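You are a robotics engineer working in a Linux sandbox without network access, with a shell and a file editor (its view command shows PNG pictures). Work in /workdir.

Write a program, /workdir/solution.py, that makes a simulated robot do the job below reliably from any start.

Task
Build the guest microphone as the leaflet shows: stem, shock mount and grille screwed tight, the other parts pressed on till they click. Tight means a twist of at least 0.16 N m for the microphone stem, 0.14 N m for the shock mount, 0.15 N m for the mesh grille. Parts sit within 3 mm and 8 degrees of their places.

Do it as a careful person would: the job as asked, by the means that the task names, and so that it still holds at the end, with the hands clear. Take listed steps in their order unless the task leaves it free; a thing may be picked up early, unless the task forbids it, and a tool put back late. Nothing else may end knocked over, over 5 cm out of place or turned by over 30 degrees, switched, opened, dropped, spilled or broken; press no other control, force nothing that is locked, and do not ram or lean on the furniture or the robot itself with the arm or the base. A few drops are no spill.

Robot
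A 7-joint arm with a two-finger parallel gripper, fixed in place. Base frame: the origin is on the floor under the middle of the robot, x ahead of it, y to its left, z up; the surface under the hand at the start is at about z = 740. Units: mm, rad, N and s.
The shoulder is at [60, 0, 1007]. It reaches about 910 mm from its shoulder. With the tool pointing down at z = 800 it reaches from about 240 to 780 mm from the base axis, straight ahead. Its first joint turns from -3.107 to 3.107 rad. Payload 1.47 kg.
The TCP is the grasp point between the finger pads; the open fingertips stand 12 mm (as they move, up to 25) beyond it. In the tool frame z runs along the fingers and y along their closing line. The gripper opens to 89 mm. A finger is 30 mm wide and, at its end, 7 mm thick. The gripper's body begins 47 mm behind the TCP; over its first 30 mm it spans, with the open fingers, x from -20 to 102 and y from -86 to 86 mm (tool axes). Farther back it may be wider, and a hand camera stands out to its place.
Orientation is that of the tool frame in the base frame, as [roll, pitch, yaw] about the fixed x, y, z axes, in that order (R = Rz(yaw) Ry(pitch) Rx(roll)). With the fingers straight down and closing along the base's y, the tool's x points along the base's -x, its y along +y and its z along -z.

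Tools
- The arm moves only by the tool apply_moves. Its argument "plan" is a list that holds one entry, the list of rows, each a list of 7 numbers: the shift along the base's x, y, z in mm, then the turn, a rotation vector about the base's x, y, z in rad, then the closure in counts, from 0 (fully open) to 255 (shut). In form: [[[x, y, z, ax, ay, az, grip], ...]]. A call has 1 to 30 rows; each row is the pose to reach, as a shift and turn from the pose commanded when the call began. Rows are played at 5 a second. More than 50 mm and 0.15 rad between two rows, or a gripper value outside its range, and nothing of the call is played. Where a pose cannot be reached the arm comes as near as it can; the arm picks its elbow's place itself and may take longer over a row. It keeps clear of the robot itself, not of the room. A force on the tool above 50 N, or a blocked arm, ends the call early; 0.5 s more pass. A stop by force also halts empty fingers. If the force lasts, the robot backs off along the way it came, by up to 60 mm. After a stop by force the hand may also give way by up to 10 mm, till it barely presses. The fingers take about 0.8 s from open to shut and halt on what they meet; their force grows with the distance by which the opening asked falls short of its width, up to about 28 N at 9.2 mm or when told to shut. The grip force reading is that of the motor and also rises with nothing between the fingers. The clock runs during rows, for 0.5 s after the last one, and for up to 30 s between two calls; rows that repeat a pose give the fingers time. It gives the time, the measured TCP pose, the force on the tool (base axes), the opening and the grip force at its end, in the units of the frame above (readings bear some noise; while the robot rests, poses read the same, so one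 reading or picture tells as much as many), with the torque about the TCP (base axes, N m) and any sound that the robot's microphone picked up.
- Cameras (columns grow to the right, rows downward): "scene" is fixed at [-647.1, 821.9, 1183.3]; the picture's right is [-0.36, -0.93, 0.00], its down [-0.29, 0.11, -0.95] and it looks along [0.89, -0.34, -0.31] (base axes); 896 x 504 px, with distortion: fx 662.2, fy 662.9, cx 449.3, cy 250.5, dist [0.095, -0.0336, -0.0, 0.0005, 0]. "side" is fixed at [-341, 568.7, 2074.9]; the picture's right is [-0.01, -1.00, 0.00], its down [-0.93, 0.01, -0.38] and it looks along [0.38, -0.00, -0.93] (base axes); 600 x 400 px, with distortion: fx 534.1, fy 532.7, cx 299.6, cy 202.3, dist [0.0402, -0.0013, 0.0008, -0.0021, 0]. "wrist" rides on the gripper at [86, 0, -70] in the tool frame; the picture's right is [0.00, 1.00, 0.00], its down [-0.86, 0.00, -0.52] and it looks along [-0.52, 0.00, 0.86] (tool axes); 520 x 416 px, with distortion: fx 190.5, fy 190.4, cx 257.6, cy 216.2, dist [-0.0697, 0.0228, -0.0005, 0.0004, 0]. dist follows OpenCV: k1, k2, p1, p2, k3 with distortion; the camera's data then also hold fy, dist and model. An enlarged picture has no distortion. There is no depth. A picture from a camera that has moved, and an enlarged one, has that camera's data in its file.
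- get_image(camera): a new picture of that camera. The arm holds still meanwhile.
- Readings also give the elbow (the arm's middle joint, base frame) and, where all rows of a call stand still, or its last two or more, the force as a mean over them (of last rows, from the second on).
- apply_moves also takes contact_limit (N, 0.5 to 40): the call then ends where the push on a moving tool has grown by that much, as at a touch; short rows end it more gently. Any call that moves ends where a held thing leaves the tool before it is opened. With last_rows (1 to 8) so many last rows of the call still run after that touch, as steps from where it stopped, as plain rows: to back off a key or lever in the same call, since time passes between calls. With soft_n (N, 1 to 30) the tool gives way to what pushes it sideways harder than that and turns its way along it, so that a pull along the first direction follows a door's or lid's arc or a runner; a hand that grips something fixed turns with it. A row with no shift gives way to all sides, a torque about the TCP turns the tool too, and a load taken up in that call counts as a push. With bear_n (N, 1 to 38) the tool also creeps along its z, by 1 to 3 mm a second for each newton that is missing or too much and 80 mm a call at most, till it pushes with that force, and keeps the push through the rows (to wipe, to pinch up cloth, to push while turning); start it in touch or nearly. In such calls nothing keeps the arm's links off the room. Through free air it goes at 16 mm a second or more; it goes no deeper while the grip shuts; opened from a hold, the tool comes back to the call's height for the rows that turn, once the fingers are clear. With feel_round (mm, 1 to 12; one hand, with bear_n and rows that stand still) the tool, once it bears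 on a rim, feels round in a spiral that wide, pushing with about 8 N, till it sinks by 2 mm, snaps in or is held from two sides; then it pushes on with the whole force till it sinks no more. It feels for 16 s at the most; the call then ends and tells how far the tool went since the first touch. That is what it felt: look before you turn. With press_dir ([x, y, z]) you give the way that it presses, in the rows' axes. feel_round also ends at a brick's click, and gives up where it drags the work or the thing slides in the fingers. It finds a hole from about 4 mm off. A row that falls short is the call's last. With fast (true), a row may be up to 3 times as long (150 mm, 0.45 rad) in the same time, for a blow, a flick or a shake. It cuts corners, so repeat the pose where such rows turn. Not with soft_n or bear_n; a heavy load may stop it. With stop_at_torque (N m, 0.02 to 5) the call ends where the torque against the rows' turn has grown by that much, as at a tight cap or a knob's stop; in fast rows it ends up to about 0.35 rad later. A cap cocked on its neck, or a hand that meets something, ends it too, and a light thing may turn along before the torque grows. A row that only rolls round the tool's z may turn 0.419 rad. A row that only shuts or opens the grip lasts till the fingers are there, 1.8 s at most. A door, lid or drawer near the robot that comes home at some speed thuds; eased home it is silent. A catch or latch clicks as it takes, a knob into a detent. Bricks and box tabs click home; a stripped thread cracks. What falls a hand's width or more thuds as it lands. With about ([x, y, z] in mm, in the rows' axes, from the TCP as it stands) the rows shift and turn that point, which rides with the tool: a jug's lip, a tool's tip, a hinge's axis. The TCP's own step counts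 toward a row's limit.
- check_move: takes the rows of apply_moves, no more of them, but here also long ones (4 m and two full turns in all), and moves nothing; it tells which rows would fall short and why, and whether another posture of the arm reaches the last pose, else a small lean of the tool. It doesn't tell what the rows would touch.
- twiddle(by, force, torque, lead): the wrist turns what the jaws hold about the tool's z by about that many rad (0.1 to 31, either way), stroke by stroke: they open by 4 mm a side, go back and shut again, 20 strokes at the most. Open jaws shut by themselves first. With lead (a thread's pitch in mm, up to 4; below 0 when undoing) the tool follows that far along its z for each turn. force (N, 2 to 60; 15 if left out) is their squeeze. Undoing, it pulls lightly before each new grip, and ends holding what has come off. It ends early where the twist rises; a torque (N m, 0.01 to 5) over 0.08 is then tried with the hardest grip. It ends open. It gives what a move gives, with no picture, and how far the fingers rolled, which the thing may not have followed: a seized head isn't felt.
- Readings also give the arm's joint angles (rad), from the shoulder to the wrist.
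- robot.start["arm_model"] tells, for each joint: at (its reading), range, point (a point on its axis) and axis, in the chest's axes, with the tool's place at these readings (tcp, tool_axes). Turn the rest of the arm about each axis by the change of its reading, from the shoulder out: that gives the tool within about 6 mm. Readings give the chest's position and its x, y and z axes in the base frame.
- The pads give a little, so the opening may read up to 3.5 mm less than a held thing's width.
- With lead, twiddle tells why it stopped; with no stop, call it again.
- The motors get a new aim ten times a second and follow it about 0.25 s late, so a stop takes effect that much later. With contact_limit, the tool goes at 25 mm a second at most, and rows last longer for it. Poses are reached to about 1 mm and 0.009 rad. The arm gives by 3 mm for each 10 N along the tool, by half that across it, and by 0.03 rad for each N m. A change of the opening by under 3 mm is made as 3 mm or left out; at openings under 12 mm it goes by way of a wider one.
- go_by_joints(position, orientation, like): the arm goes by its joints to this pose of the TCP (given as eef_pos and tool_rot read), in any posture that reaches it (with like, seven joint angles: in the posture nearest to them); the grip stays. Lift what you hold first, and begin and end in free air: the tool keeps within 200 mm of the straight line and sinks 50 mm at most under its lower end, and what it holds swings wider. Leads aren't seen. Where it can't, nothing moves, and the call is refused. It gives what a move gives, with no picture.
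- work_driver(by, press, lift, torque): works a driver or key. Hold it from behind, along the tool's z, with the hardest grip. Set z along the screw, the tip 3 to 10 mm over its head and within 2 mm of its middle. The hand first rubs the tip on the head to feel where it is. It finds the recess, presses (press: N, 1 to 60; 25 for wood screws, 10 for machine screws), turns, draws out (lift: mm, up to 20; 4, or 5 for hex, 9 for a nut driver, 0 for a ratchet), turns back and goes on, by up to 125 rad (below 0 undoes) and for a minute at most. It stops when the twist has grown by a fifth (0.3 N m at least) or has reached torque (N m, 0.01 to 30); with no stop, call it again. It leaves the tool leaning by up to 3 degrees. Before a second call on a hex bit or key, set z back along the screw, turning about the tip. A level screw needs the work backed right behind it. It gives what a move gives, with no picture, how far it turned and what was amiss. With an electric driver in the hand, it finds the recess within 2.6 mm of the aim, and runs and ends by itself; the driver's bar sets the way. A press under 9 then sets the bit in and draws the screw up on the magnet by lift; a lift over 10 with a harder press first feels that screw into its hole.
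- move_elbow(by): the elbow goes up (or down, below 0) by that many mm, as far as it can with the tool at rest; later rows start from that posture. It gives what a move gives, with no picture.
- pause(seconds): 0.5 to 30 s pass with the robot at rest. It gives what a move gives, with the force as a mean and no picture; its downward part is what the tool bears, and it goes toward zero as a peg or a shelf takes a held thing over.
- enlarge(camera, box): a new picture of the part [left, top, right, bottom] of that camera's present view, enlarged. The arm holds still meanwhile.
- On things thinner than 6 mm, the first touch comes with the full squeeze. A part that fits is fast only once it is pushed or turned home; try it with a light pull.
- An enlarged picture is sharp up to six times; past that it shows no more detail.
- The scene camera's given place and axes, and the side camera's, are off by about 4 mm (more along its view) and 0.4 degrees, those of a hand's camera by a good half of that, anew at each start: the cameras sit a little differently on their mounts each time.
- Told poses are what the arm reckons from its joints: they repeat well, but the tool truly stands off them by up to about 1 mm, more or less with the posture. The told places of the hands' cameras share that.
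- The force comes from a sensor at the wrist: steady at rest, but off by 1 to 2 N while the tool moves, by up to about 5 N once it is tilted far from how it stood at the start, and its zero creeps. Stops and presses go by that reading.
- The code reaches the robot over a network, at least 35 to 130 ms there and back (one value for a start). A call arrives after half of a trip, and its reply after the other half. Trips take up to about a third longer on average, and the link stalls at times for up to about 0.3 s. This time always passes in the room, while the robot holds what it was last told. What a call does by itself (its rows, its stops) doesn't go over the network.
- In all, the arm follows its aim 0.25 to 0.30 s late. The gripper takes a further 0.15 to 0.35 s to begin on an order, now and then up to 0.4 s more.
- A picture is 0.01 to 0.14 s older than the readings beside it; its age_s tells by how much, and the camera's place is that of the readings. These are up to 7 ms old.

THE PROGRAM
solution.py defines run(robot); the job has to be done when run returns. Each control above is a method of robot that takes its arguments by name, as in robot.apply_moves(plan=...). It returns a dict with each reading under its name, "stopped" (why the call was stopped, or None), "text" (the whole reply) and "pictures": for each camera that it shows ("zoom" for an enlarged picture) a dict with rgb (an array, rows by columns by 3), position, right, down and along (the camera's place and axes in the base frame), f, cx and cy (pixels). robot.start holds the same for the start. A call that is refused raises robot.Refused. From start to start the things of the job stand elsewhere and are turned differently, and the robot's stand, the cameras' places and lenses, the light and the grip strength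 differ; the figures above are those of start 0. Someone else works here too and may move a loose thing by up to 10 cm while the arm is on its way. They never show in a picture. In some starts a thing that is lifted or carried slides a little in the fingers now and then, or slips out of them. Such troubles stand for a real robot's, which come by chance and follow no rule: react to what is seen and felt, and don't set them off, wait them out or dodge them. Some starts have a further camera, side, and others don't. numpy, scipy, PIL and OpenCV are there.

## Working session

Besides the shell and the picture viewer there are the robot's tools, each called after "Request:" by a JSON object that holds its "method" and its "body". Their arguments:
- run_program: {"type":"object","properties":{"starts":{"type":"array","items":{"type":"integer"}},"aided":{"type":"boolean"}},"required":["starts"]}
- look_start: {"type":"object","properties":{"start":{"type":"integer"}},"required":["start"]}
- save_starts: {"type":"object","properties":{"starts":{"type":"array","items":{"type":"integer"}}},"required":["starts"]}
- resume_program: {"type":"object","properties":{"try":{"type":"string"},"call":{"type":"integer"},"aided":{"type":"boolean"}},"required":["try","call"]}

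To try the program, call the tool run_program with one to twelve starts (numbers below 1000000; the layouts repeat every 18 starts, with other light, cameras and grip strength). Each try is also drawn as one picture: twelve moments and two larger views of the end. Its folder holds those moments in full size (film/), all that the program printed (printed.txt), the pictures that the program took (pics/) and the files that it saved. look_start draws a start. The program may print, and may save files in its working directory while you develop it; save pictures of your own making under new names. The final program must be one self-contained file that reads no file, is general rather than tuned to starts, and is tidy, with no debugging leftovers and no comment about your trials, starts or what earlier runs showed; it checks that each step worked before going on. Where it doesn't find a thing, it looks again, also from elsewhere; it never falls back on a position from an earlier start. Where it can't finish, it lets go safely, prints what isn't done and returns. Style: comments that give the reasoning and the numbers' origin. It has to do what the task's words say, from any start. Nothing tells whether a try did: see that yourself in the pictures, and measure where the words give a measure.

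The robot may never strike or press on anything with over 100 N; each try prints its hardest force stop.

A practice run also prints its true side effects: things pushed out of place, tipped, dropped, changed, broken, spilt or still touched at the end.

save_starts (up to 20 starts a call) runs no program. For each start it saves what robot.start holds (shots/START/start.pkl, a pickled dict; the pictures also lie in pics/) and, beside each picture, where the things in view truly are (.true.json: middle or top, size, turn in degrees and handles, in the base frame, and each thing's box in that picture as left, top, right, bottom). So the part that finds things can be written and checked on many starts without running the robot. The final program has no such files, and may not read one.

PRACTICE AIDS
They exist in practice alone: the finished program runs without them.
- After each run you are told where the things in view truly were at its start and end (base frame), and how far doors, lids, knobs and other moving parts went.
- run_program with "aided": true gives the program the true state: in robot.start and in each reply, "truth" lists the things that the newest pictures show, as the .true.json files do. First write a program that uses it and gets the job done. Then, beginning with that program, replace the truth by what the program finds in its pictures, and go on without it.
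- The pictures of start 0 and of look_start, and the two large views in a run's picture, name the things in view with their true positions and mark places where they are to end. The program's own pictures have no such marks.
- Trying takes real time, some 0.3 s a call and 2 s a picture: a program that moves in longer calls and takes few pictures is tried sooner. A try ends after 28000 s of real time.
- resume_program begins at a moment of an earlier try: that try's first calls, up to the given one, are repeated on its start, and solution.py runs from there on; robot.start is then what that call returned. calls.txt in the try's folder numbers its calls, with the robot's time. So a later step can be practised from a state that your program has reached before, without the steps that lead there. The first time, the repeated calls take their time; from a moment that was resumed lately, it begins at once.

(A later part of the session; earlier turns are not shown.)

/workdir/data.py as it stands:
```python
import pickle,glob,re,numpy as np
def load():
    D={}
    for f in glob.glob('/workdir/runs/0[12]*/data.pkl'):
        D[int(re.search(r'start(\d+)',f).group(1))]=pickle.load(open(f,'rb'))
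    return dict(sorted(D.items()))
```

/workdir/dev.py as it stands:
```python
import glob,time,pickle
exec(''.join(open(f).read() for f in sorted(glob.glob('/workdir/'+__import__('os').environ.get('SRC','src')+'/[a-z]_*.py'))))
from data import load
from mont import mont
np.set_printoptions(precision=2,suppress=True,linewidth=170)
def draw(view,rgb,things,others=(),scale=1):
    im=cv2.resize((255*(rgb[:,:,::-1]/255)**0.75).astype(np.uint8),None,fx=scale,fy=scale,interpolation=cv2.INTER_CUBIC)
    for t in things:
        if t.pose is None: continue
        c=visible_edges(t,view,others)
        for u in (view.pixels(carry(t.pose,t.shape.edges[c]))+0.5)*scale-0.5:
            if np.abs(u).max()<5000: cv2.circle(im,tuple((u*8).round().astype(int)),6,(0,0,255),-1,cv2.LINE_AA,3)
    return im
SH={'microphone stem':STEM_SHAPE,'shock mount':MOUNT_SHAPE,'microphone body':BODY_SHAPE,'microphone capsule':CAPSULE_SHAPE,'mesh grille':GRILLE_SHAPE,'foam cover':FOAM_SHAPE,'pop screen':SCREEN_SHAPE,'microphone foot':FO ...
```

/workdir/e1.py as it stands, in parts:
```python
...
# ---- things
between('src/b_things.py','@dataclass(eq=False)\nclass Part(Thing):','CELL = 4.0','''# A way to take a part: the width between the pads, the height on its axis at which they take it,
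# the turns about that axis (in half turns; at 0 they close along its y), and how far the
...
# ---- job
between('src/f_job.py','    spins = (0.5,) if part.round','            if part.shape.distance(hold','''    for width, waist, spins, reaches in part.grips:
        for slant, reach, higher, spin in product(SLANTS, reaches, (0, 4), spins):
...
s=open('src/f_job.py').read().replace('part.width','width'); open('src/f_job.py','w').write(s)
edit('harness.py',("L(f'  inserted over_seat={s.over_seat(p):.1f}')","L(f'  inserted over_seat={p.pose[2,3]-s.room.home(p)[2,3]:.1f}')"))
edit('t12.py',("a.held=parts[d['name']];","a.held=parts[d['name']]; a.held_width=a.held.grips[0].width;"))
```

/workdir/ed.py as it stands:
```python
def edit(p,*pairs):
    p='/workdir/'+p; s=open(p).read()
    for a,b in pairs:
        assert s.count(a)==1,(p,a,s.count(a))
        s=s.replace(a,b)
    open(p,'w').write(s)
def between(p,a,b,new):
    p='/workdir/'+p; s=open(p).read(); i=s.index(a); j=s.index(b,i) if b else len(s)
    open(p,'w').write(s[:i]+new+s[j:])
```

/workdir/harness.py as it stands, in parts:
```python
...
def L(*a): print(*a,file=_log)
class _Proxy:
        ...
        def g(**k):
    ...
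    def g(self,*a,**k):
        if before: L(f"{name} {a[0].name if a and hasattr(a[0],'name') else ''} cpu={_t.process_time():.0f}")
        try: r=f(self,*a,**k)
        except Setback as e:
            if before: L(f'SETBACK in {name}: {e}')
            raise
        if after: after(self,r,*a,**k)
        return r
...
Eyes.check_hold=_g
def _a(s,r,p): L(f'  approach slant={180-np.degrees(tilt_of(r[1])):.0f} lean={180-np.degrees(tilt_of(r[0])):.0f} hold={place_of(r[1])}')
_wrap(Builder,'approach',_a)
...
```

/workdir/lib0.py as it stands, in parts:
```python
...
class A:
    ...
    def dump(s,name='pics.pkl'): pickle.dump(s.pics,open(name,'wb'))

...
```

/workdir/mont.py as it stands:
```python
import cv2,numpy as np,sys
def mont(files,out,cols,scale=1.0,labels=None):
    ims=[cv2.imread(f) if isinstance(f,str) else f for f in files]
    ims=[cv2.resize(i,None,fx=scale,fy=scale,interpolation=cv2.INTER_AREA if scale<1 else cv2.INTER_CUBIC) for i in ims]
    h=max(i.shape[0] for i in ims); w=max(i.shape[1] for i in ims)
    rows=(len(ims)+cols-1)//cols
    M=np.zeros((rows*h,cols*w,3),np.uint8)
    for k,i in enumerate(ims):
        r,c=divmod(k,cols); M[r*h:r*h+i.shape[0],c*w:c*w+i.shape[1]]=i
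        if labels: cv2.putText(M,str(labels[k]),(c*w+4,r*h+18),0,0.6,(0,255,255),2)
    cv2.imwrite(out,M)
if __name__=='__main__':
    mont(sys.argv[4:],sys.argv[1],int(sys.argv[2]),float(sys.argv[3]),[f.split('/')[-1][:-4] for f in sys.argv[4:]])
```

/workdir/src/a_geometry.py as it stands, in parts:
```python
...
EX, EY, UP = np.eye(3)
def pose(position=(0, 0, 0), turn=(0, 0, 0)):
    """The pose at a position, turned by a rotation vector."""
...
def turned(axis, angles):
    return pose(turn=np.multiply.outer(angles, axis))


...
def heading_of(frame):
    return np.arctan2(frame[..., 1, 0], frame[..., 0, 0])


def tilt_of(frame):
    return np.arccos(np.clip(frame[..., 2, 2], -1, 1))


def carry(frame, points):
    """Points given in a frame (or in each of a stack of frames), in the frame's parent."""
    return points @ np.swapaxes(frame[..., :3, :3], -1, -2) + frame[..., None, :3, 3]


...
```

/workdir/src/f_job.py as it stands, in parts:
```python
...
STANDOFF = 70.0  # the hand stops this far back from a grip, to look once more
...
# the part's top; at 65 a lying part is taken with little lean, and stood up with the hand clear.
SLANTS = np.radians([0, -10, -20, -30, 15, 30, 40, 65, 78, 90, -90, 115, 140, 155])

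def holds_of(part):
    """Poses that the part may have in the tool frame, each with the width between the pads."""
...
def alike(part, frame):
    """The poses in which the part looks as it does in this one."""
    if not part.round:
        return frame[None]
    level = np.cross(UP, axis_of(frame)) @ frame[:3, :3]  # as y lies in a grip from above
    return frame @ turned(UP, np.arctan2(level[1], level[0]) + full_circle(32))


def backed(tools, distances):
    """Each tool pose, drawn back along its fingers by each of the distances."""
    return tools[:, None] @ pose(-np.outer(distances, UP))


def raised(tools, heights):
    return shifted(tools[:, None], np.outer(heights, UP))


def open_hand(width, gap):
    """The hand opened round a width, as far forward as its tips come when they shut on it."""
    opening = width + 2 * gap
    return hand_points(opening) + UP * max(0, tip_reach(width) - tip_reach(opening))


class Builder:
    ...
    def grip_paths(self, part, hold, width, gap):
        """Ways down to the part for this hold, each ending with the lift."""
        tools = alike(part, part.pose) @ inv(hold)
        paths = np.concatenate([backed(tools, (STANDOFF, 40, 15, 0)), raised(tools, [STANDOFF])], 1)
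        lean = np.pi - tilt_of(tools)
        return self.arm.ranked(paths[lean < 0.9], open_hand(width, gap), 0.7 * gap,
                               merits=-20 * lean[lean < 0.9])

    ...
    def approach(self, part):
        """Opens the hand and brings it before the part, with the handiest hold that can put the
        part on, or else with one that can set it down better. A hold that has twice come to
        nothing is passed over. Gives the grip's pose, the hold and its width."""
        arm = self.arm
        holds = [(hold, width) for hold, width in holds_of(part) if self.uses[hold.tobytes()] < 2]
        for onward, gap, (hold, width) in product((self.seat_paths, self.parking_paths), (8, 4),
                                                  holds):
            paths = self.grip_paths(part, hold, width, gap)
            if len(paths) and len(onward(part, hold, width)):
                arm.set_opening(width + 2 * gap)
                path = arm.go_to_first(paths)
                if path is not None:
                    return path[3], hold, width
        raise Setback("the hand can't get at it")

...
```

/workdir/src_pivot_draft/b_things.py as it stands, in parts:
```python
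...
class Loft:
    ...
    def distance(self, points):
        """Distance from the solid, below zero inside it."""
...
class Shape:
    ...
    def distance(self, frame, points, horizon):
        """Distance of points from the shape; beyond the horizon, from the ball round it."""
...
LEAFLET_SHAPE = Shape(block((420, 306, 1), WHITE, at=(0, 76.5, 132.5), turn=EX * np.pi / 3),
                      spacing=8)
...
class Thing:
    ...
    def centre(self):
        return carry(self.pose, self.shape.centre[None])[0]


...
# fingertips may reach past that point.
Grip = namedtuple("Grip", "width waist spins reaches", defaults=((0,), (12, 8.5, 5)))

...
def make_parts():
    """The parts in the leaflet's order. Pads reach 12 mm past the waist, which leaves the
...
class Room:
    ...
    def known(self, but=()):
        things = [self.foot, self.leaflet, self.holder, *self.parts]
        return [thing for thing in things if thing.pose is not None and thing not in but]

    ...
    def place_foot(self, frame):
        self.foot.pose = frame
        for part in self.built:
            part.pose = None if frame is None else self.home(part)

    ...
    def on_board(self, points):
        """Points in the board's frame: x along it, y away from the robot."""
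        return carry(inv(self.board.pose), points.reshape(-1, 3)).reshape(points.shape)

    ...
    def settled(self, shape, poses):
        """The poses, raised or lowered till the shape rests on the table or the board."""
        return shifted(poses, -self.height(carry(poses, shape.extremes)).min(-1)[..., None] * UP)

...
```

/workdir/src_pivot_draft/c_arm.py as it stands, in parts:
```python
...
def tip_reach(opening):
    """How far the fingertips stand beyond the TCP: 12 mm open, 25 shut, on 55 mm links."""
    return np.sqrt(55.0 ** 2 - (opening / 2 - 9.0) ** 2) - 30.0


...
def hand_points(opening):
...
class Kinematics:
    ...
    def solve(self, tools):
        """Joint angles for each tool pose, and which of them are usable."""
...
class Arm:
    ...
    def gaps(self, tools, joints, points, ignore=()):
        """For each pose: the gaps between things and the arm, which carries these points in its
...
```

Request:
{"method": "run_program", "body": {"starts": [73,74,75,76,77,78,79], "aided": true}}

```text
start 73: the program ran to its end; ended at 726 s after 452 calls; force stops 0; side effects: none; picture: runs/041_start73/film.png
truly, at the start (base frame, mm): microphone stem middle [95.0, 605.0, 759.0], turned -97.0 degrees; shock mount middle [216.0, 805.0, 762.0], turned -169.0 degrees; microphone body middle [225.0, 340.0, 767.0], turned -137.0 degrees; microphone capsule middle [293.0, 631.0, 757.0], turned -70.0 degrees; mesh grille middle [487.0, 320.0, 768.0], turned -61.0 degrees; foam cover middle [469.0, 476.0, 773.0], turned 163.0 degrees; pop screen middle [110.0, 704.0, 857.0], turned -45.0 degrees; green work board middle [244.0, 499.0, 751.0], turned -45.0 degrees; microphone foot middle [272.0, 527.0, 763.0], turned -45.0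 degrees
truly, at the end (base frame, mm): microphone stem middle [293.0, 506.0, 799.0], turned -27.0 degrees; shock mount middle [293.0, 506.0, 846.0], turned -120.0 degrees; microphone body middle [293.0, 506.0, 890.0], turned -140.0 degrees; microphone capsule middle [293.0, 506.0, 940.0], turned -93.0 degrees; mesh grille middle [293.0, 506.0, 945.0], turned -5.0 degrees; foam cover middle [293.0, 506.0, 954.0], turned 176.0 degrees; pop screen middle [240.0, 561.0, 876.0], turned -45.0 degrees; microphone foot middle [274.0, 526.0, 763.0], turned -45.0 degrees; green work board middle [244.0, 499.0, 751.0], turned -45.0 degrees; guest microphone leaflet middle [535.0, 676.0, 873.0], turned -55.0 degrees
foam cover: the pads no longer feel it
The microphone is built.

start 74: the program ran to its end; ended at 723 s after 460 calls; force stops 0; side effects: none; picture: runs/041_start74/film.png
truly, at the start (base frame, mm): microphone stem middle [90.0, 581.0, 759.0], turned -156.0 degrees; shock mount middle [138.0, 675.0, 768.0], turned -45.0 degrees; microphone body middle [166.0, 445.0, 767.0], turned 3.0 degrees; microphone capsule middle [281.0, 634.0, 757.0], turned 155.0 degrees; mesh grille middle [473.0, 350.0, 763.0], turned 81.0 degrees; foam cover middle [310.0, 257.0, 775.0], turned -60.0 degrees; pop screen middle [74.0, 739.0, 857.0], turned -45.0 degrees; microphone foot middle [237.0, 562.0, 763.0], turned -45.0 degrees; green work board middle [209.0, 534.0, 751.0], turned -45.0 degrees
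truly, at the end (base frame, mm): microphone stem middle [258.0, 542.0, 799.0], turned -2.0 degrees; shock mount middle [258.0, 542.0, 846.0], turned -41.0 degrees; microphone body middle [258.0, 542.0, 890.0], turned 150.0 degrees; microphone capsule middle [258.0, 542.0, 940.0], turned 139.0 degrees; mesh grille middle [258.0, 542.0, 945.0], turned 122.0 degrees; foam cover middle [258.0, 542.0, 954.0], turned -37.0 degrees; pop screen middle [204.0, 596.0, 876.0], turned -46.0 degrees; microphone foot middle [238.0, 562.0, 763.0], turned -45.0 degrees; green work board middle [209.0, 534.0, 751.0], turned -45.0 degrees; guest microphone leaflet middle [458.0, 763.0, 873.0], turned -38.0 degrees
microphone body: the pads no longer feel it
The microphone is built.

start 75: the program ran to its end; ended at 862 s after 545 calls; force stops 0; side effects: none; picture: runs/041_start75/film.png
truly, at the start (base frame, mm): microphone stem middle [396.0, 270.0, 759.0], turned 80.0 degrees; shock mount middle [576.0, 239.0, 762.0], turned 143.0 degrees; microphone body middle [305.0, -65.0, 767.0], turned 132.0 degrees; microphone capsule middle [406.0, 21.0, 757.0], turned -45.0 degrees; mesh grille middle [539.0, -133.0, 769.0], turned -156.0 degrees; foam cover middle [374.0, -149.0, 775.0], turned 165.0 degrees; pop screen middle [475.0, 370.0, 857.0], turned -90.0 degrees
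truly, at the end (base frame, mm): microphone stem middle [464.0, 102.0, 799.0], turned -67.0 degrees; shock mount middle [464.0, 102.0, 846.0], turned 121.0 degrees; microphone body middle [464.0, 102.0, 890.0], turned -124.0 degrees; microphone capsule middle [464.0, 102.0, 940.0], turned -42.0 degrees; mesh grille middle [464.0, 102.0, 945.0], turned -129.0 degrees; foam cover middle [464.0, 102.0, 954.0], turned -161.0 degrees; pop screen middle [465.0, 178.0, 876.0], turned -92.0 degrees; microphone foot middle [464.0, 130.0, 763.0], turned -91.0 degrees; green work board middle [425.0, 130.0, 751.0], turned -90.0 degrees; guest microphone leaflet middle [748.0, 149.0, 873.0], turned -85.0 degrees
microphone stem: it did not go on
mesh grille: it has shifted in the fingers
mesh grille: it did not go on
mesh grille: it has shifted in the fingers
mesh grille: it is not to be seen on its place
The microphone is built.

start 76: the program ran to its end; ended at 795 s after 516 calls; force stops 0; side effects: none; picture: runs/041_start76/film.png
truly, at the start (base frame, mm): microphone stem middle [394.0, 494.0, 759.0], turned 27.0 degrees; shock mount middle [320.0, 505.0, 768.0], turned -105.0 degrees; microphone body middle [526.0, 117.0, 767.0], turned 13.0 degrees; microphone capsule middle [564.0, 336.0, 754.0], turned 123.0 degrees; mesh grille middle [331.0, 70.0, 769.0], turned 84.0 degrees; foam cover middle [291.0, -9.0, 773.0], turned -53.0 degrees; pop screen middle [475.0, 520.0, 857.0], turned -90.0 degrees; purple t-shirt middle [663.0, -161.0, 784.0], its own corners (two of the hem, then the upper outer ends) [[655.0, -68.0, 743.0], [681.0, -172.0, 742.0], [534.0, -81.0, 752.0], [722.0, -93.0, 741.0]], the middle of its top edge [631.0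, -272.0, 745.0], 12% lying open; microphone foot middle [465.0, 280.0, 763.0], turned -90.0 degrees
truly, at the end (base frame, mm): microphone stem middle [463.0, 250.0, 799.0], turned 133.0 degrees; shock mount middle [463.0, 250.0, 846.0], turned -133.0 degrees; microphone body middle [463.0, 250.0, 890.0], turned 112.0 degrees; microphone capsule middle [463.0, 250.0, 940.0], turned 123.0 degrees; mesh grille middle [463.0, 250.0, 945.0], turned 121.0 degrees; foam cover middle [463.0, 250.0, 954.0], turned -7.0 degrees; pop screen middle [465.0, 326.0, 876.0], turned -91.0 degrees; microphone foot middle [464.0, 278.0, 763.0], turned -91.0 degrees; green work board middle [425.0, 280.0, 751.0], turned -90.0 degrees; guest microphone leaflet middle [760.0, 305.0, 873.0], turned -77.0 degrees
microphone stem: the hand can't get at it
microphone stem: the hand can't get at it
microphone stem: the hand can't get at it
microphone stem: the hand can't get at it
microphone stem: the hand can't get at it
foam cover: the pads no longer feel it
The microphone is built.

start 77: the program ran to its end; ended at 697 s after 466 calls; force stops 0; side effects: none; picture: runs/041_start77/film.png
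truly, at the start (base frame, mm): microphone stem middle [186.0, 542.0, 759.0], turned 117.0 degrees; shock mount middle [262.0, 687.0, 762.0], turned -179.0 degrees; microphone body middle [414.0, 340.0, 767.0], turned 112.0 degrees; microphone capsule middle [308.0, 359.0, 757.0], turned 145.0 degrees; mesh grille middle [528.0, 429.0, 763.0], turned -42.0 degrees; foam cover middle [346.0, 192.0, 773.0], turned 68.0 degrees; pop screen middle [145.0, 668.0, 857.0], turned -45.0 degrees; microphone foot middle [308.0, 491.0, 763.0], turned -45.0 degrees
truly, at the end (base frame, mm): microphone stem middle [327.0, 472.0, 799.0], turned -142.0 degrees; shock mount middle [327.0, 472.0, 846.0], turned 180.0 degrees; microphone body middle [327.0, 472.0, 890.0], turned -20.0 degrees; microphone capsule middle [327.0, 472.0, 940.0], turned 149.0 degrees; mesh grille middle [327.0, 472.0, 945.0], turned -22.0 degrees; foam cover middle [327.0, 472.0, 954.0], turned 89.0 degrees; pop screen middle [274.0, 526.0, 876.0], turned -45.0 degrees; microphone foot middle [307.0, 492.0, 763.0], turned -46.0 degrees; green work board middle [279.0, 463.0, 751.0], turned -45.0 degrees; guest microphone leaflet middle [507.0, 683.0, 873.0], turned -49.0 degrees
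foam cover: it is not to be seen on its place
The microphone is built.

start 78: the program ran to its end; ended at 698 s after 435 calls; force stops 0; side effects: none; picture: runs/041_start78/film.png
truly, at the start (base frame, mm): microphone stem middle [29.0, 629.0, 759.0], turned 0.0 degrees; shock mount middle [-70.0, 603.0, 768.0], turned 49.0 degrees; microphone body middle [79.0, 493.0, 767.0], turned 46.0 degrees; microphone capsule middle [173.0, 413.0, 757.0], turned 169.0 degrees; mesh grille middle [432.0, 387.0, 769.0], turned -43.0 degrees; foam cover middle [329.0, 250.0, 775.0], turned 24.0 degrees; pop screen middle [39.0, 704.0, 857.0], turned -45.0 degrees; microphone foot middle [202.0, 527.0, 763.0], turned -45.0 degrees; green work board middle [173.0, 499.0, 751.0], turned -45.0 degrees; guest microphone leaflet middle [416.0, 730.0, 873.0], turned -55.0 degrees
truly, at the end (base frame, mm): microphone stem middle [221.0, 506.0, 799.0], turned -3.0 degrees; shock mount middle [221.0, 506.0, 846.0], turned 15.0 degrees; microphone body middle [221.0, 506.0, 890.0], turned -16.0 degrees; microphone capsule middle [221.0, 506.0, 940.0], turned 148.0 degrees; mesh grille middle [221.0, 506.0, 945.0], turned -1.0 degrees; foam cover middle [221.0, 506.0, 954.0], turned 52.0 degrees; pop screen middle [168.0, 561.0, 876.0], turned -46.0 degrees; microphone foot middle [202.0, 526.0, 763.0], turned -46.0 degrees; green work board middle [173.0, 499.0, 751.0], turned -45.0 degrees; guest microphone leaflet middle [416.0, 730.0, 873.0], turned -55.0 degrees
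microphone stem: the hand can't get at it
The microphone is built.

start 79: the program ran to its end; ended at 777 s after 527 calls; force stops 0; side effects: none; picture: runs/041_start79/film.png
truly, at the start (base frame, mm): microphone stem middle [54.0, 640.0, 759.0], turned -18.0 degrees; shock mount middle [138.0, 675.0, 768.0], turned -45.0 degrees; microphone body middle [126.0, 432.0, 767.0], turned -24.0 degrees; microphone capsule middle [322.0, 463.0, 757.0], turned 2.0 degrees; mesh grille middle [446.0, 374.0, 769.0], turned 105.0 degrees; foam cover middle [303.0, 350.0, 775.0], turned -60.0 degrees; pop screen middle [74.0, 739.0, 857.0], turned -45.0 degrees; purple t-shirt middle [689.0, 390.0, 784.0], its own corners (two of the hem, then the upper outer ends) [[617.0, 450.0, 743.0], [709.0, 395.0, 742.0], [541.0, 355.0, 752.0], [682.0, 480.0, 741.0]], the middle of its top edge [744.0, 289.0, 745.0], 12% lying open
truly, at the end (base frame, mm): microphone stem middle [257.0, 542.0, 799.0], turned -9.0 degrees; shock mount middle [257.0, 542.0, 846.0], turned -40.0 degrees; microphone body middle [257.0, 542.0, 890.0], turned -68.0 degrees; microphone capsule middle [257.0, 542.0, 940.0], turned 27.0 degrees; mesh grille middle [257.0, 542.0, 945.0], turned 143.0 degrees; foam cover middle [257.0, 542.0, 954.0], turned -37.0 degrees; pop screen middle [203.0, 596.0, 876.0], turned -46.0 degrees; microphone foot middle [237.0, 562.0, 763.0], turned -45.0 degrees; green work board middle [209.0, 534.0, 751.0], turned -45.0 degrees; guest microphone leaflet middle [416.0, 772.0, 873.0], turned -51.0 degrees
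foam cover: it does not sit in the fingers as it was taken
The microphone is built.
```

```bash
cd /workdir; echo == 76; grep -v "^  #\|^  = \|^  spot" runs/041_start76/log.txt | sed -E 's/ +/ /g; s/microphone //g' | head -50 | cut -c1-150; grep "^  = " runs/041_start76/log.txt | head -10 | cut -c1-140;  echo == 78; grep -v "^  #\|^  = \|^  spot" runs/041_start78/log.txt | sed -E 's/ +/ /g; s/microphone //g' | head -22 | cut -c1-150
```

```text
== 76
advance stem cpu=1
survey cpu=1
calibrate cpu=19
 calibrate supports [0.65 0.69 0.67 0.65 0.62 0.41 0.43 0.37 0.42 0.44]
 correction [-1. -0.22 -0.9 0. 0. 0. ]
inspect stem cpu=39
 inspect True 1.14 stem c=[393.3 493.5 760.2] tilt=95.5 err=[-0.7 -0.5 1.2] true tilt=96
pick stem cpu=40
approach stem cpu=40
SETBACK in approach: the hand can't get at it
SETBACK in pick: the hand can't get at it
SETBACK in advance: the hand can't get at it
back_off cpu=42
advance stem cpu=42
inspect stem cpu=42
 inspect True 1.18 stem c=[393.2 493.7 760. ] tilt=95.2 err=[-0.8 -0.3 1. ] true tilt=96
pick stem cpu=44
approach stem cpu=44
SETBACK in approach: the hand can't get at it
SETBACK in pick: the hand can't get at it
SETBACK in advance: the hand can't get at it
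back_off cpu=45
advance stem cpu=45
inspect stem cpu=45
 inspect True 1.15 stem c=[393.3 493.8 760.7] tilt=95.5 err=[-0.7 -0.2 1.7] true tilt=96
pick stem cpu=47
approach stem cpu=47
SETBACK in approach: the hand can't get at it
SETBACK in pick: the hand can't get at it
SETBACK in advance: the hand can't get at it
back_off cpu=48
advance stem cpu=48
survey cpu=48
 correction [-1. -0.22 -0.9 0. 0. 0. ]
inspect stem cpu=68
 inspect True 1.16 stem c=[393.2 493.5 759.9] tilt=95.5 err=[-0.8 -0.5 0.9] true tilt=96
pick stem cpu=69
approach stem cpu=69
SETBACK in approach: the hand can't get at it
SETBACK in pick: the hand can't get at it
SETBACK in advance: the hand can't get at it
back_off cpu=71
advance stem cpu=71
inspect stem cpu=71
 inspect True 1.15 stem c=[393.2 493.3 760.2] tilt=95.6 err=[-0.8 -0.7 1.2] true tilt=96
pick stem cpu=72
approach stem cpu=72
SETBACK in approach: the hand can't get at it
SETBACK in pick: the hand can't get at it
SETBACK in advance: the hand can't get at it
  = microphone foot c=[463.8 280.  763. ] tilt=0.0 err=[-1.2 -0.   0. ] true tilt=0 yaw=-90.2/-90.0
  = leaflet c=[742.2 302.7 872.8] tilt=0.0
  = pop screen's holder c=[474.3 520.7 754.3] tilt=0.1
  = microphone stem c=[393.4 492.9 760.7] tilt=94.8 err=[-0.6 -1.1  1.7] true tilt=96
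  = shock mount c=[319.7 504.4 768.2] tilt=1.9 err=[-0.3 -0.6  0.2] true tilt=0
  = microphone body c=[524.9 115.9 767.4] tilt=91.5 err=[-1.1 -1.1  0.4] true tilt=90
  = microphone capsule c=[564.  335.2 754.1] tilt=18.3 err=[-0.  -0.8  0.1] true tilt=20
  = mesh grille c=[329.7  69.5 769.8] tilt=1.9 err=[-1.3 -0.5  0.8] true tilt=0
  = foam cover c=[290.1 -10.7 771.2] tilt=8.2 err=[-0.9 -1.7 -1.8] true tilt=8
  = pop screen c=[474.4 520.5 857.3] tilt=0.1 err=[-0.6  0.5  0.3] true tilt=0 yaw=-89.9/-90.0
== 78
advance stem cpu=1
survey cpu=1
calibrate cpu=18
 calibrate supports [0.67 0.69 0.7 0.65 0.65 0.4 0.41 0.36 0.43 0.4 ]
 correction [ 1.6 -0.58 -0.71 0. 0. 0. ]
inspect stem cpu=37
 inspect True 1.12 stem c=[ 29.2 629.8 757.5] tilt=97.7 err=[ 0.2 0.8 -1.5] true tilt=96
pick stem cpu=39
approach stem cpu=39
SETBACK in approach: the hand can't get at it
SETBACK in pick: the hand can't get at it
SETBACK in advance: the hand can't get at it
back_off cpu=40
advance stem cpu=40
inspect stem cpu=40
 inspect True 1.12 stem c=[ 29.7 629.6 758.8] tilt=97.2 err=[ 0.7 0.6 -0.2] true tilt=96
pick stem cpu=41
approach stem cpu=41
 approach slant=65 lean=32 hold=[-18.13 0. 28.12]
 check True 0.61 pic 55 stem c=[ 29.6 629.4 758.8] tilt=97.1 err=[ 0.6 0.4 -0.2] true tilt=96
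insert stem cpu=42
 hold True H0=0.55 H1=0.61 pic 65 moved [ 0.02 0.93 0.01 0. -0.01 0. ] stem c=[221.8 508.8 854.6] tilt=0.1 err=[-0.2 0.8 -1.4] true tilt=1 tool err [-
```

```bash
cd /workdir; grep -v "^  #\|^  = \|^  spot" runs/041_start76/log.txt | sed -E 's/ +/ /g; s/microphone //g' | sed -n 51,75p | cut -c1-150; ls runs/041_start76/o | grep "inspect\|clutter" | head -12;  ls runs/041_start78/o | grep "inspect\|clutter" | head -5
```

```text
back_off cpu=74
advance stem cpu=74
inspect stem cpu=74
 inspect True 1.21 stem c=[393.1 493.5 760.1] tilt=94.9 err=[-0.9 -0.5 1.1] true tilt=96
pick stem cpu=75
approach stem cpu=75
 approach slant=90 lean=12 hold=[20. 0. 19.67]
 check True 0.49 pic 118 stem c=[393. 493.1 760.1] tilt=94.9 err=[-1. -0.9 1.1] true tilt=96
park stem cpu=77
 hold True H0=0.60 H1=0.56 pic 128 moved [-0.65 -0.68 -0.72 0. -0.01 0.06] stem c=[344.2 398.8 831. ] tilt=90.0 err=[-0.8 -0.2 1. ] true tilt=91 tool 
advance stem cpu=78
inspect stem cpu=78
 inspect True 1.08 stem c=[344.4 399.1 759.3] tilt=97.0 err=[-0.6 -0.9 0.3] true tilt=96
pick stem cpu=79
approach stem cpu=79
 approach slant=65 lean=32 hold=[-18.13 0. 28.12]
 check True 0.61 pic 146 stem c=[344.4 398.9 759.3] tilt=96.9 err=[-0.6 -1.1 0.3] true tilt=96
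insert stem cpu=79
 hold True H0=0.64 H1=0.70 pic 155 moved [ 0.26 0.68 0.23 -0.02 0.03 -0.03] stem c=[464.2 251.6 855.1] tilt=0.1 err=[ 0.2 -0.4 -0.9] true tilt=1 tool 
 check True 0.69 pic 157 foot c=[464.1 280.6 763. ] tilt=0.0 err=[-0.9 0.6 0. ] true tilt=0 yaw=-90.5/-90.0
 check True 0.55 pic 155 foot c=[463.9 280.5 763. ] tilt=0.0 err=[-1.1 0.5 0. ] true tilt=0 yaw=-90.5/-90.0
 hold True H0=0.64 H1=0.69 pic 159 moved [ 0.05 -0.01 0.08 -0. 0.11 -0. ] stem c=[463.4 252.3 821.5] tilt=0.1 err=[-0.6 -0.7 -0.5] true tilt=1 tool er
 check False 0.00 pic 159 foot c=[463.9 280.5 763. ] tilt=0.0 err=[-1.1 0.5 0. ] true tilt=0 yaw=-90.5/-90.0
 inserted over_seat=3.2
screw stem cpu=81
0032_clutter.jpg
0035_inspect.jpg
0039_inspect.jpg
0042_inspect.jpg
0047_inspect.jpg
0050_inspect.jpg
0053_inspect.jpg
0058_inspect.jpg
0061_inspect.jpg
0064_inspect.jpg
0082_clutter.jpg
0086_inspect.jpg
0030_clutter.jpg
0034_inspect.jpg
0037_inspect.jpg
0040_inspect.jpg
0045_inspect.jpg
```

```bash
cd /workdir; python mont.py v/a.jpg 3 0.6 runs/041_start76/o/00{35,39,42}_inspect.jpg runs/041_start76/o/0032_clutter.jpg $(ls runs/041_start76/o/*survey.jpg | sed -n '1p;3p') && echo ok
```

```text
ok
```

View /workdir/v/a.jpg

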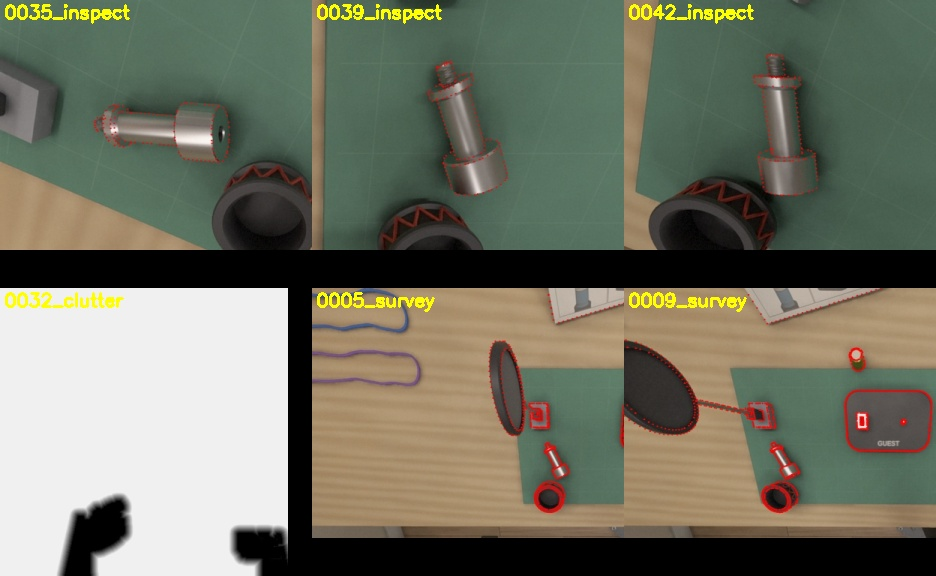

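```bash
cd /workdir; python - <<'EOF'
from ed import *
edit('harness.py',("def _a(s,r,p): L(f'  approach slant","""_ap=Builder.approach
def _g(s,p):
    _pk.dump(dict(part=p.name,poses={t.name:t.pose for t in [s.room.board,*s.room.known()]},built=len(s.room.built),clutter=s.room.clutter.astype(np.float16),reply={k:v for k,v in s.arm.reply.items() if k not in('pictures','truth')}),open(f'o/{_n[0]:04d}_room.pkl','wb'))
    return _ap(s,p)
Builder.approach=_g
def _a(s,r,p): L(f'  approach slant"""))
EOF
cat > t22.py <<'EOF'
from dev import *
st=pickle.load(open('shots/4/start.pkl','rb'))
class R: start=st; Refused=Exception
b=Builder(R()); room=b.room; arm=b.arm
yaw=UP*np.radians(-90)
room.board.pose=pose((425,280,740),yaw); room.place_foot(pose((464,280,746),yaw)); room.holder.pose=pose((474.3,520.7,746),yaw); room.parts[6].pose=room.holder.pose
room.leaflet.pose=pose((742,302,872.8),UP*np.radians(-77))@pose(-LEAFLET_SHAPE.centre)
room.parts[1].pose=pose((319.7,504.4,746))
part=room.parts[0]; part.pose=pose((393.3,493.5,760))@turned(UP,np.radians(27))@turned(EY,np.radians(95.5))@pose(-part.shape.centre)
for width,waist in ((30,10),(30,16),(16,30),(16,38),(16,44)):
  for slant in (65,78,90,102,115,-65,-78,-90,-102,-115):
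    best={}
    for reach,gap in product((12,8.5,5),(8,4,2.5)):
        hold=(pose(UP * (tip_reach(width) - reach)) @ turned(EY, np.pi - np.radians(slant)) @ pose(-UP * waist))
        if part.shape.distance(hold, hand_points(width + 3), 5).min() <= 0.5: continue
        tools = alike(part, part.pose) @ inv(hold)
        paths = np.concatenate([backed(tools, (STANDOFF, 40, 15, 0)), raised(tools, [STANDOFF])], 1)
        paths=paths[np.pi-tilt_of(tools)<0.9]; pts=open_hand(width,gap)
        j,u=arm.kinematics.solve(paths.reshape(-1,4,4)); g,h=arm.gaps(paths.reshape(-1,4,4),j,pts)
        n=len(paths); ok=u.reshape(n,-1).all(1)&(h.reshape(n,-1).min(1)>1.5)
        if ok.any(): best[gap]=max(best.get(gap,-99),g.reshape(n,-1).min(1)[ok].max())
    print(width,waist,slant,{k:round(float(v),1) for k,v in best.items()})
EOF
python t22.py
```

```text
30 10 65 {}
30 10 78 {8: -36.4, 4: -21.2, 2.5: -21.2}
30 10 90 {8: -9.4, 4: -8.0, 2.5: -8.0}
30 10 102 {8: -11.2, 4: -10.1, 2.5: -9.5}
30 10 115 {8: -13.8, 4: -11.8, 2.5: -10.9}
30 10 -65 {}
30 10 -78 {8: -36.4, 4: -21.2, 2.5: -21.2}
30 10 -90 {8: -4.5, 4: -2.3, 2.5: -1.4}
30 10 -102 {8: -3.9, 4: -4.6, 2.5: -4.0}
30 10 -115 {8: -13.8, 4: -11.8, 2.5: -10.9}
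30 16 65 {}
30 16 78 {8: -42.2, 4: -24.4, 2.5: -24.4}
30 16 90 {8: -11.7, 4: -12.0, 2.5: -12.0}
30 16 102 {8: -10.6, 4: -10.6, 2.5: -10.6}
30 16 115 {8: -8.2, 4: -6.7, 2.5: -6.0}
30 16 -65 {}
30 16 -78 {8: -42.3, 4: -24.4, 2.5: -24.4}
30 16 -90 {8: 0.7, 4: 2.6, 2.5: 2.8}
30 16 -102 {8: -1.2, 4: -0.2, 2.5: 0.5}
30 16 -115 {8: -8.2, 4: -6.7, 2.5: -6.0}
16 30 65 {}
16 30 78 {}
16 30 90 {}
16 30 102 {}
16 30 115 {}
16 30 -65 {}
16 30 -78 {}
16 30 -90 {}
16 30 -102 {}
16 30 -115 {}
16 38 65 {}
16 38 78 {8: -65.1, 4: -65.1, 2.5: -65.1}
16 38 90 {8: -15.0, 4: -15.0, 2.5: -15.0}
16 38 102 {8: -14.1, 4: -14.1, 2.5: -14.1}
16 38 115 {}
16 38 -65 {}
16 38 -78 {8: -65.1, 4: -65.1, 2.5: -65.1}
16 38 -90 {8: -15.0, 4: -15.0, 2.5: -15.0}
16 38 -102 {8: 2.9, 4: 1.5, 2.5: 1.5}
16 38 -115 {}
16 44 65 {}
16 44 78 {}
16 44 90 {}
16 44 102 {}
16 44 115 {}
16 44 -65 {}
16 44 -78 {}
16 44 -90 {}
16 44 -102 {}
16 44 -115 {}
```

```bash
cd /workdir; cat > lay.py <<'EOF'
from dev import *
import json,re
def truth(s):
    T={}
    for f in glob.glob(f'/workdir/shots/{s}/pics/*.true.json'):
        d=json.load(open(f)); d=d if isinstance(d,list) else d.get('things',d)
        for t in d: T[t['name']]=t
    return T
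TR=[truth(s) for s in range(18)]
def board_of(T):
    yaw=UP*np.radians(T['microphone foot']['yaw']); f=pose((*T['microphone foot']['centre'][:2],740),yaw)
    return f@pose((0,-40,0))
names=[p.name for p in make_parts()]
if __name__=='__main__':
    for n in names[:6]:
        P=np.array([[*carry(inv(board_of(T)),np.array([T[n]['centre']]))[0][:2],T[n]['tilt']] for T in TR if n in T])
        print(n,[tuple(int(x) for x in p) for p in P])
    print([tuple(int(x) for x in carry(inv(board_of(T)),np.array([T[n]['centre']]))[0][:2]) for T in TR for n in T if 'leaflet' in n])
EOF
python lay.py
```

```text
microphone stem [(-171, 35, 96), (-180, -30, 96), (-117, -50, 96), (-139, -29, 96), (-214, -30, 96), (-122, -10, 96), (-194, -10, 96), (-184, -34, 96), (-89, -42, 96), (-149, 35, 96), (-149, -8, 96), (-18, -59, 96), (-172, -46, 96), (-76, -58, 96), (-55, -56, 96), (14, -51, 96), (-142, -33, 96), (-197, -48, 96)]
shock mount [(-127, -144, 13), (-236, 196, 0), (-149, 49, 0), (-108, 150, 0), (-225, -104, 0), (-171, 146, 0), (-246, -98, 0), (-149, 49, 0), (-159, 125, 0), (-159, 138, 22), (-257, -50, 0), (-228, -99, 0), (-149, 76, 0), (-159, 90, 0), (-195, -71, 0), (-142, -115, 0), (-105, -114, 0), (-173, 141, 17)]
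microphone body [(-5, -98, 90), (98, -125, 90), (32, -92, 90), (195, -120, 90), (163, 100, 90), (181, 8, 90), (-62, -71, 90), (13, -130, 90), (139, -107, 90), (129, -15, 90), (148, 110, 90), (136, 13, 90), (138, -46, 90), (169, 15, 90), (62, -131, 82), (162, 21, 90), (166, 85, 90), (-2, -93, 90)]
microphone capsule [(159, -24, 0), (-58, 128, 0), (-19, 122, 0), (109, -19, 0), (-56, 139, 20), (93, -53, 0), (60, -61, 0), (130, 30, 0), (84, -104, 0), (136, -153, 90), (-28, -92, 0), (-22, -123, 0), (-8, -91, 0), (115, 67, 0), (39, -78, 0), (128, 126, 0), (-33, -66, 0), (106, 120, 0)]
mesh grille [(257, 81, 0), (298, 45, 15), (316, 56, 0), (263, 113, 0), (209, -94, 0), (199, 151, 0), (261, 103, 0), (280, 54, 0), (190, 114, 0), (252, 101, 0), (318, 37, 0), (194, 103, 0), (262, 29, 0), (228, -144, 11), (260, 94, 0), (235, -127, 0), (220, 20, 0), (209, 58, 0)]
foam cover [(251, -67, 0), (175, 143, 9), (267, -124, 0), (279, -51, 0), (288, -134, 8), (238, -144, 9), (285, -66, 0), (196, -63, 0), (262, -85, 0), (270, -119, 0), (213, -116, 0), (253, -25, 0), (231, -75, 0), (241, 136, 12), (280, -43, 0), (193, 125, 0), (318, 45, 6), (329, -88, 0)]
[(-18, 322), (-24, 335), (-21, 315), (35, 356), (103, 308)]
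```

```bash
cd /workdir; cat > t23.py <<'EOF'
from lay import *
import sys
RANGE=[((-220,20),(-60,40)),((-260,-100),(-145,190)),((-65,200),(-130,110)),((-60,160),(-150,140)),((190,320),(-145,150)),((175,330),(-145,145))]
def layout(seed):
    rng=np.random.default_rng(seed); s=int(rng.integers(18)); T=TR[s]
    class R: start=pickle.load(open(f'shots/{s}/start.pkl','rb')); Refused=Exception
    b=Builder(R()); room=b.room; B=room.board.pose=board_of(T)
    room.place_foot(B@pose((0,40,6))); room.holder.pose=room.parts[6].pose=B@pose((-240,50,6))
    room.leaflet.pose=B@pose((rng.uniform(-40,100),rng.uniform(305,355),133))@turned(UP,rng.uniform(-.25,.25))@pose(-LEAFLET_SHAPE.centre)
    for i,(p,(X,Y)) in enumerate(zip(room.parts,RANGE)):
        while True:
            lie=i in(0,2) or rng.random()<(0.06 if i==3 else 0)
            P=B@pose((rng.uniform(*X),rng.uniform(*Y),30))@turned(UP,rng.uniform(0,7))@turned(EY,np.radians((96 if i==0 else 90)*lie))@pose(-p.shape.centre)
            P=room.settled(p.shape,P)
            if room.distance(carry(P,p.shape.edges)).min()>10: break
        p.pose=P
    return b
def solve(b,part):
    holds=list(holds_of(part)); 
    for k,onward in enumerate((b.seat_paths,b.parking_paths)):
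        for gap in (8,4):
            for hold,width in holds:
                paths=b.grip_paths(part,hold,width,gap)
                if len(paths) and len(onward(part,hold,width)): return f"{'SP'[k]}{gap}"
    return 'XX'
if __name__=='__main__':
  for seed in range(int(sys.argv[1]),int(sys.argv[2])):
    b=layout(seed); room=b.room; out=[]; t0=time.time()
    for part in room.parts[:6]:
        r=solve(b,part); out.append(r)
        room.built.append(part); room.place_foot(room.foot.pose)
    print(seed,*out,round(time.time()-t0),flush=True)
EOF
(timeout 550 python t23.py 0 100 > o0.txt & timeout 550 python t23.py 100 200 > o1.txt; wait); cat o0.txt o1.txt | wc -l; for c in 2 3 4 5 6 7; do cat o0.txt o1.txt | cut -d' ' -f$c | sort | uniq -c | tr '\n' ' '; echo; done; grep -h XX o0.txt o1.txt
```

```text
200
     16 P4      51 P8      15 S4     113 S8       5 XX 
    200 S8 
      4 S4     196 S8 
    199 S8       1 XX 
    200 S8 
    200 S8 
11 XX S8 S8 S8 S8 S8 3
13 XX S8 S8 S8 S8 S8 2
21 XX S8 S8 S8 S8 S8 2
55 XX S8 S8 S8 S8 S8 3
81 S8 S8 S8 XX S8 S8 1
92 XX S8 S8 S8 S8 S8 2
```

```bash
cd /workdir; cat > t24.py <<'EOF'
from t23 import *
import dev
for seed,i in ((11,0),(13,0),(21,0),(55,0),(92,0),(81,3)):
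    b=layout(seed); room=b.room; arm=b.arm
    room.built=room.parts[:i]; room.place_foot(room.foot.pose); part=room.parts[i]
    print(seed,room.on_board(part.centre).round(),np.degrees(heading_of(inv(room.board.pose)@part.pose)).round(),part.centre.round(),np.degrees(tilt_of(part.pose)).round())
    free=[]
    for o in room.known(but=[part]):
        keep,o.pose=o.pose,None
        if o is not room.foot and solve(b,part)!='XX': free.append(o.name)
        o.pose=keep
    res=[]
    for (width,waist,_,_),slant,reach,higher in product(part.grips,(0,15,30,-30,45,-45,65,78,90,102,115,130,-65,-78,-90,-102,-115,-130),(12,8.5,5),(-4,0,4)):
        hold=(pose(UP * (tip_reach(width) - reach)) @ turned(EY, np.pi - np.radians(slant)) @ pose(-UP * (waist+higher)))
        if part.shape.distance(hold, hand_points(width + 3), 5).min() <= 0.5: continue
        tools = alike(part, part.pose) @ inv(hold)
        paths = np.concatenate([backed(tools, (STANDOFF, 40, 15, 0)), raised(tools, [STANDOFF])], 1)
        paths=paths[np.pi-tilt_of(tools)<0.9]; pts=open_hand(width,4)
        if not len(paths): continue
        j,u=arm.kinematics.solve(paths.reshape(-1,4,4)); g,h=arm.gaps(paths.reshape(-1,4,4),j,pts)
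        n=len(paths); ok=u.reshape(n,-1).all(1)&(h.reshape(n,-1).min(1)>1.5)
        if ok.any(): res.append((round(float(g.reshape(n,-1).min(1)[ok].max()),1),width,waist+higher,slant,reach))
    print('  without',free,sorted(res)[::-1][:5])
EOF
python t24.py
```

```text
11 [-189.   35.   20.] 69.0 [100. 692. 760.] 96.0
  without ['pop screen'] [(-6.2, 30, 12, 102, 5), (-6.2, 30, 12, -102, 5), (-7.8, 30, 16, 102, 5), (-7.8, 30, 16, -102, 5), (-16.9, 16, 38, 90, 5)]
13 [-201.   35.   20.] 66.0 [162. 630. 760.] 96.0
  without [] [(-8.2, 30, 12, 115, 8.5), (-8.2, 30, 12, -115, 8.5), (-8.7, 30, 12, 115, 5), (-8.7, 30, 12, -115, 5), (-11.6, 30, 16, 115, 8.5)]
21 [-193.   36.   20.] 91.0 [169. 625. 760.] 96.0
  without ['pop screen'] [(0.0, 30, 16, 65, 5), (0.0, 30, 16, -65, 5), (-0.7, 30, 12, 65, 5), (-0.7, 30, 12, -65, 5), (-2.2, 30, 20, 65, 5)]
55 [-102.   15.   20.] 102.0 [183. 581. 760.] 96.0
  without [] [(1.1, 16, 38, 102, 5), (1.1, 16, 38, -102, 5), (0.8, 16, 38, 90, 5), (0.8, 16, 38, -90, 5), (-1.2, 30, 12, 102, 5)]
92 [-219.    4.   20.] -163.0 [ 56. 620. 760.] 96.0
  without ['pop screen'] [(2.0, 30, 12, 115, 5), (1.1, 30, 12, 115, 8.5), (0.9, 16, 38, 78, 5), (-1.3, 30, 16, 115, 8.5), (-3.1, 30, 16, 115, 5)]
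81 [ 156. -140.   12.] 8.0 [254. 289. 752.] 90.0
  without [] []
```

```bash
cd /workdir; python - <<'EOF'
from ed import *
edit('src/f_job.py',
("90, -90, 115, 140","90, -90, 102, -102, 115, 140"),
("open_hand(width, gap), 0.7 * gap,","open_hand(width, gap), gap - 2,"),
("""        for onward, gap, (hold, width) in product((self.seat_paths, self.parking_paths), (8, 4),
                                                  holds):
""","""        # The fingers keep 8 mm from its sides, or as little as 3 where its neighbours crowd it.
        aims = [*product([self.seat_paths], (8, 4.5)), *product([self.parking_paths], (8, 4.5, 3))]
        for (onward, gap), (hold, width) in product(aims, holds):
"""))
edit('src/b_things.py',("(12, 8.5, 5)","(12, 8.5, 5, 2.5)"))
EOF
grep -v "^  #\|^  = \|^  spot" runs/041_start75/log.txt | sed -E 's/ +/ /g; s/microphone //g' | grep -n "" | sed -n '6,30p' | cut -c1-170
```

```text
6:inspect stem cpu=37
7: inspect True 1.06 stem c=[396. 270.1 759.8] tilt=96.0 err=[-0. 0.1 0.8] true tilt=96
8:pick stem cpu=39
9:approach stem cpu=39
10: approach slant=65 lean=31 hold=[-18.13 0. 28.12]
11: check True 0.62 pic 45 stem c=[395.8 270.1 759.8] tilt=96.0 err=[-0.2 0.1 0.8] true tilt=96
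12:insert stem cpu=39
13: hold True H0=0.75 H1=0.75 pic 54 moved [ 0.32 -0.88 0.33 0.01 0.16 0.01] stem c=[463.8 101.9 854.1] tilt=0.2 err=[-1.2 -1.1 1.1] true tilt=0 tool err [ 0.8 -1.5 -1. ]
14: check True 0.78 pic 56 foot c=[464.3 130.2 763. ] tilt=0.0 err=[-0.7 0.2 0. ] true tilt=0 yaw=-89.8/-90.0
15: check True 0.77 pic 54 foot c=[464.5 130.1 763. ] tilt=0.0 err=[-0.5 0.1 0. ] true tilt=0 yaw=-89.8/-90.0
16: hold True H0=0.73 H1=0.73 pic 58 moved [-0.17 -0.1 -0.11 0. 0.11 -0. ] stem c=[464.3 101.6 822.5] tilt=0.3 err=[-0.7 -1.4 1.5] true tilt=0 tool err [ 1. -1.2 -1.6]
17: check False 0.00 pic 58 foot c=[464.5 130.1 763. ] tilt=0.0 err=[-0.5 0.1 0. ] true tilt=0 yaw=-89.8/-90.0
18:SETBACK in insert: it did not go on
19:SETBACK in advance: it did not go on
20:back_off cpu=40
21:advance stem cpu=40
22:inspect stem cpu=40
23: on_seat True [0.45 0. 0.7 0.7 0.7 0.7 0.19 0.19 0.17 0.23 0.26 0.2 ]
24: inspect True 1.06 stem c=[464.3 102.6 804.3] tilt=0.2 err=[-0.7 0.6 1.3] true tilt=0
25:screw stem cpu=42
26: check True 0.72 pic 82 stem c=[464.8 102.3 803.9] tilt=0.2 err=[-0.2 0.3 0.9] true tilt=0
27: check True 0.71 pic 119 stem c=[464.6 101.9 799.8] tilt=0.3 err=[-0.4 -0.1 0.8] true tilt=0
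28:advance shock mount cpu=42
29:inspect shock mount cpu=42
30: inspect True 1.26 shock mount c=[575. 238.4 763.3] tilt=1.0 err=[-1. -0.6 1.3] true tilt=0
```

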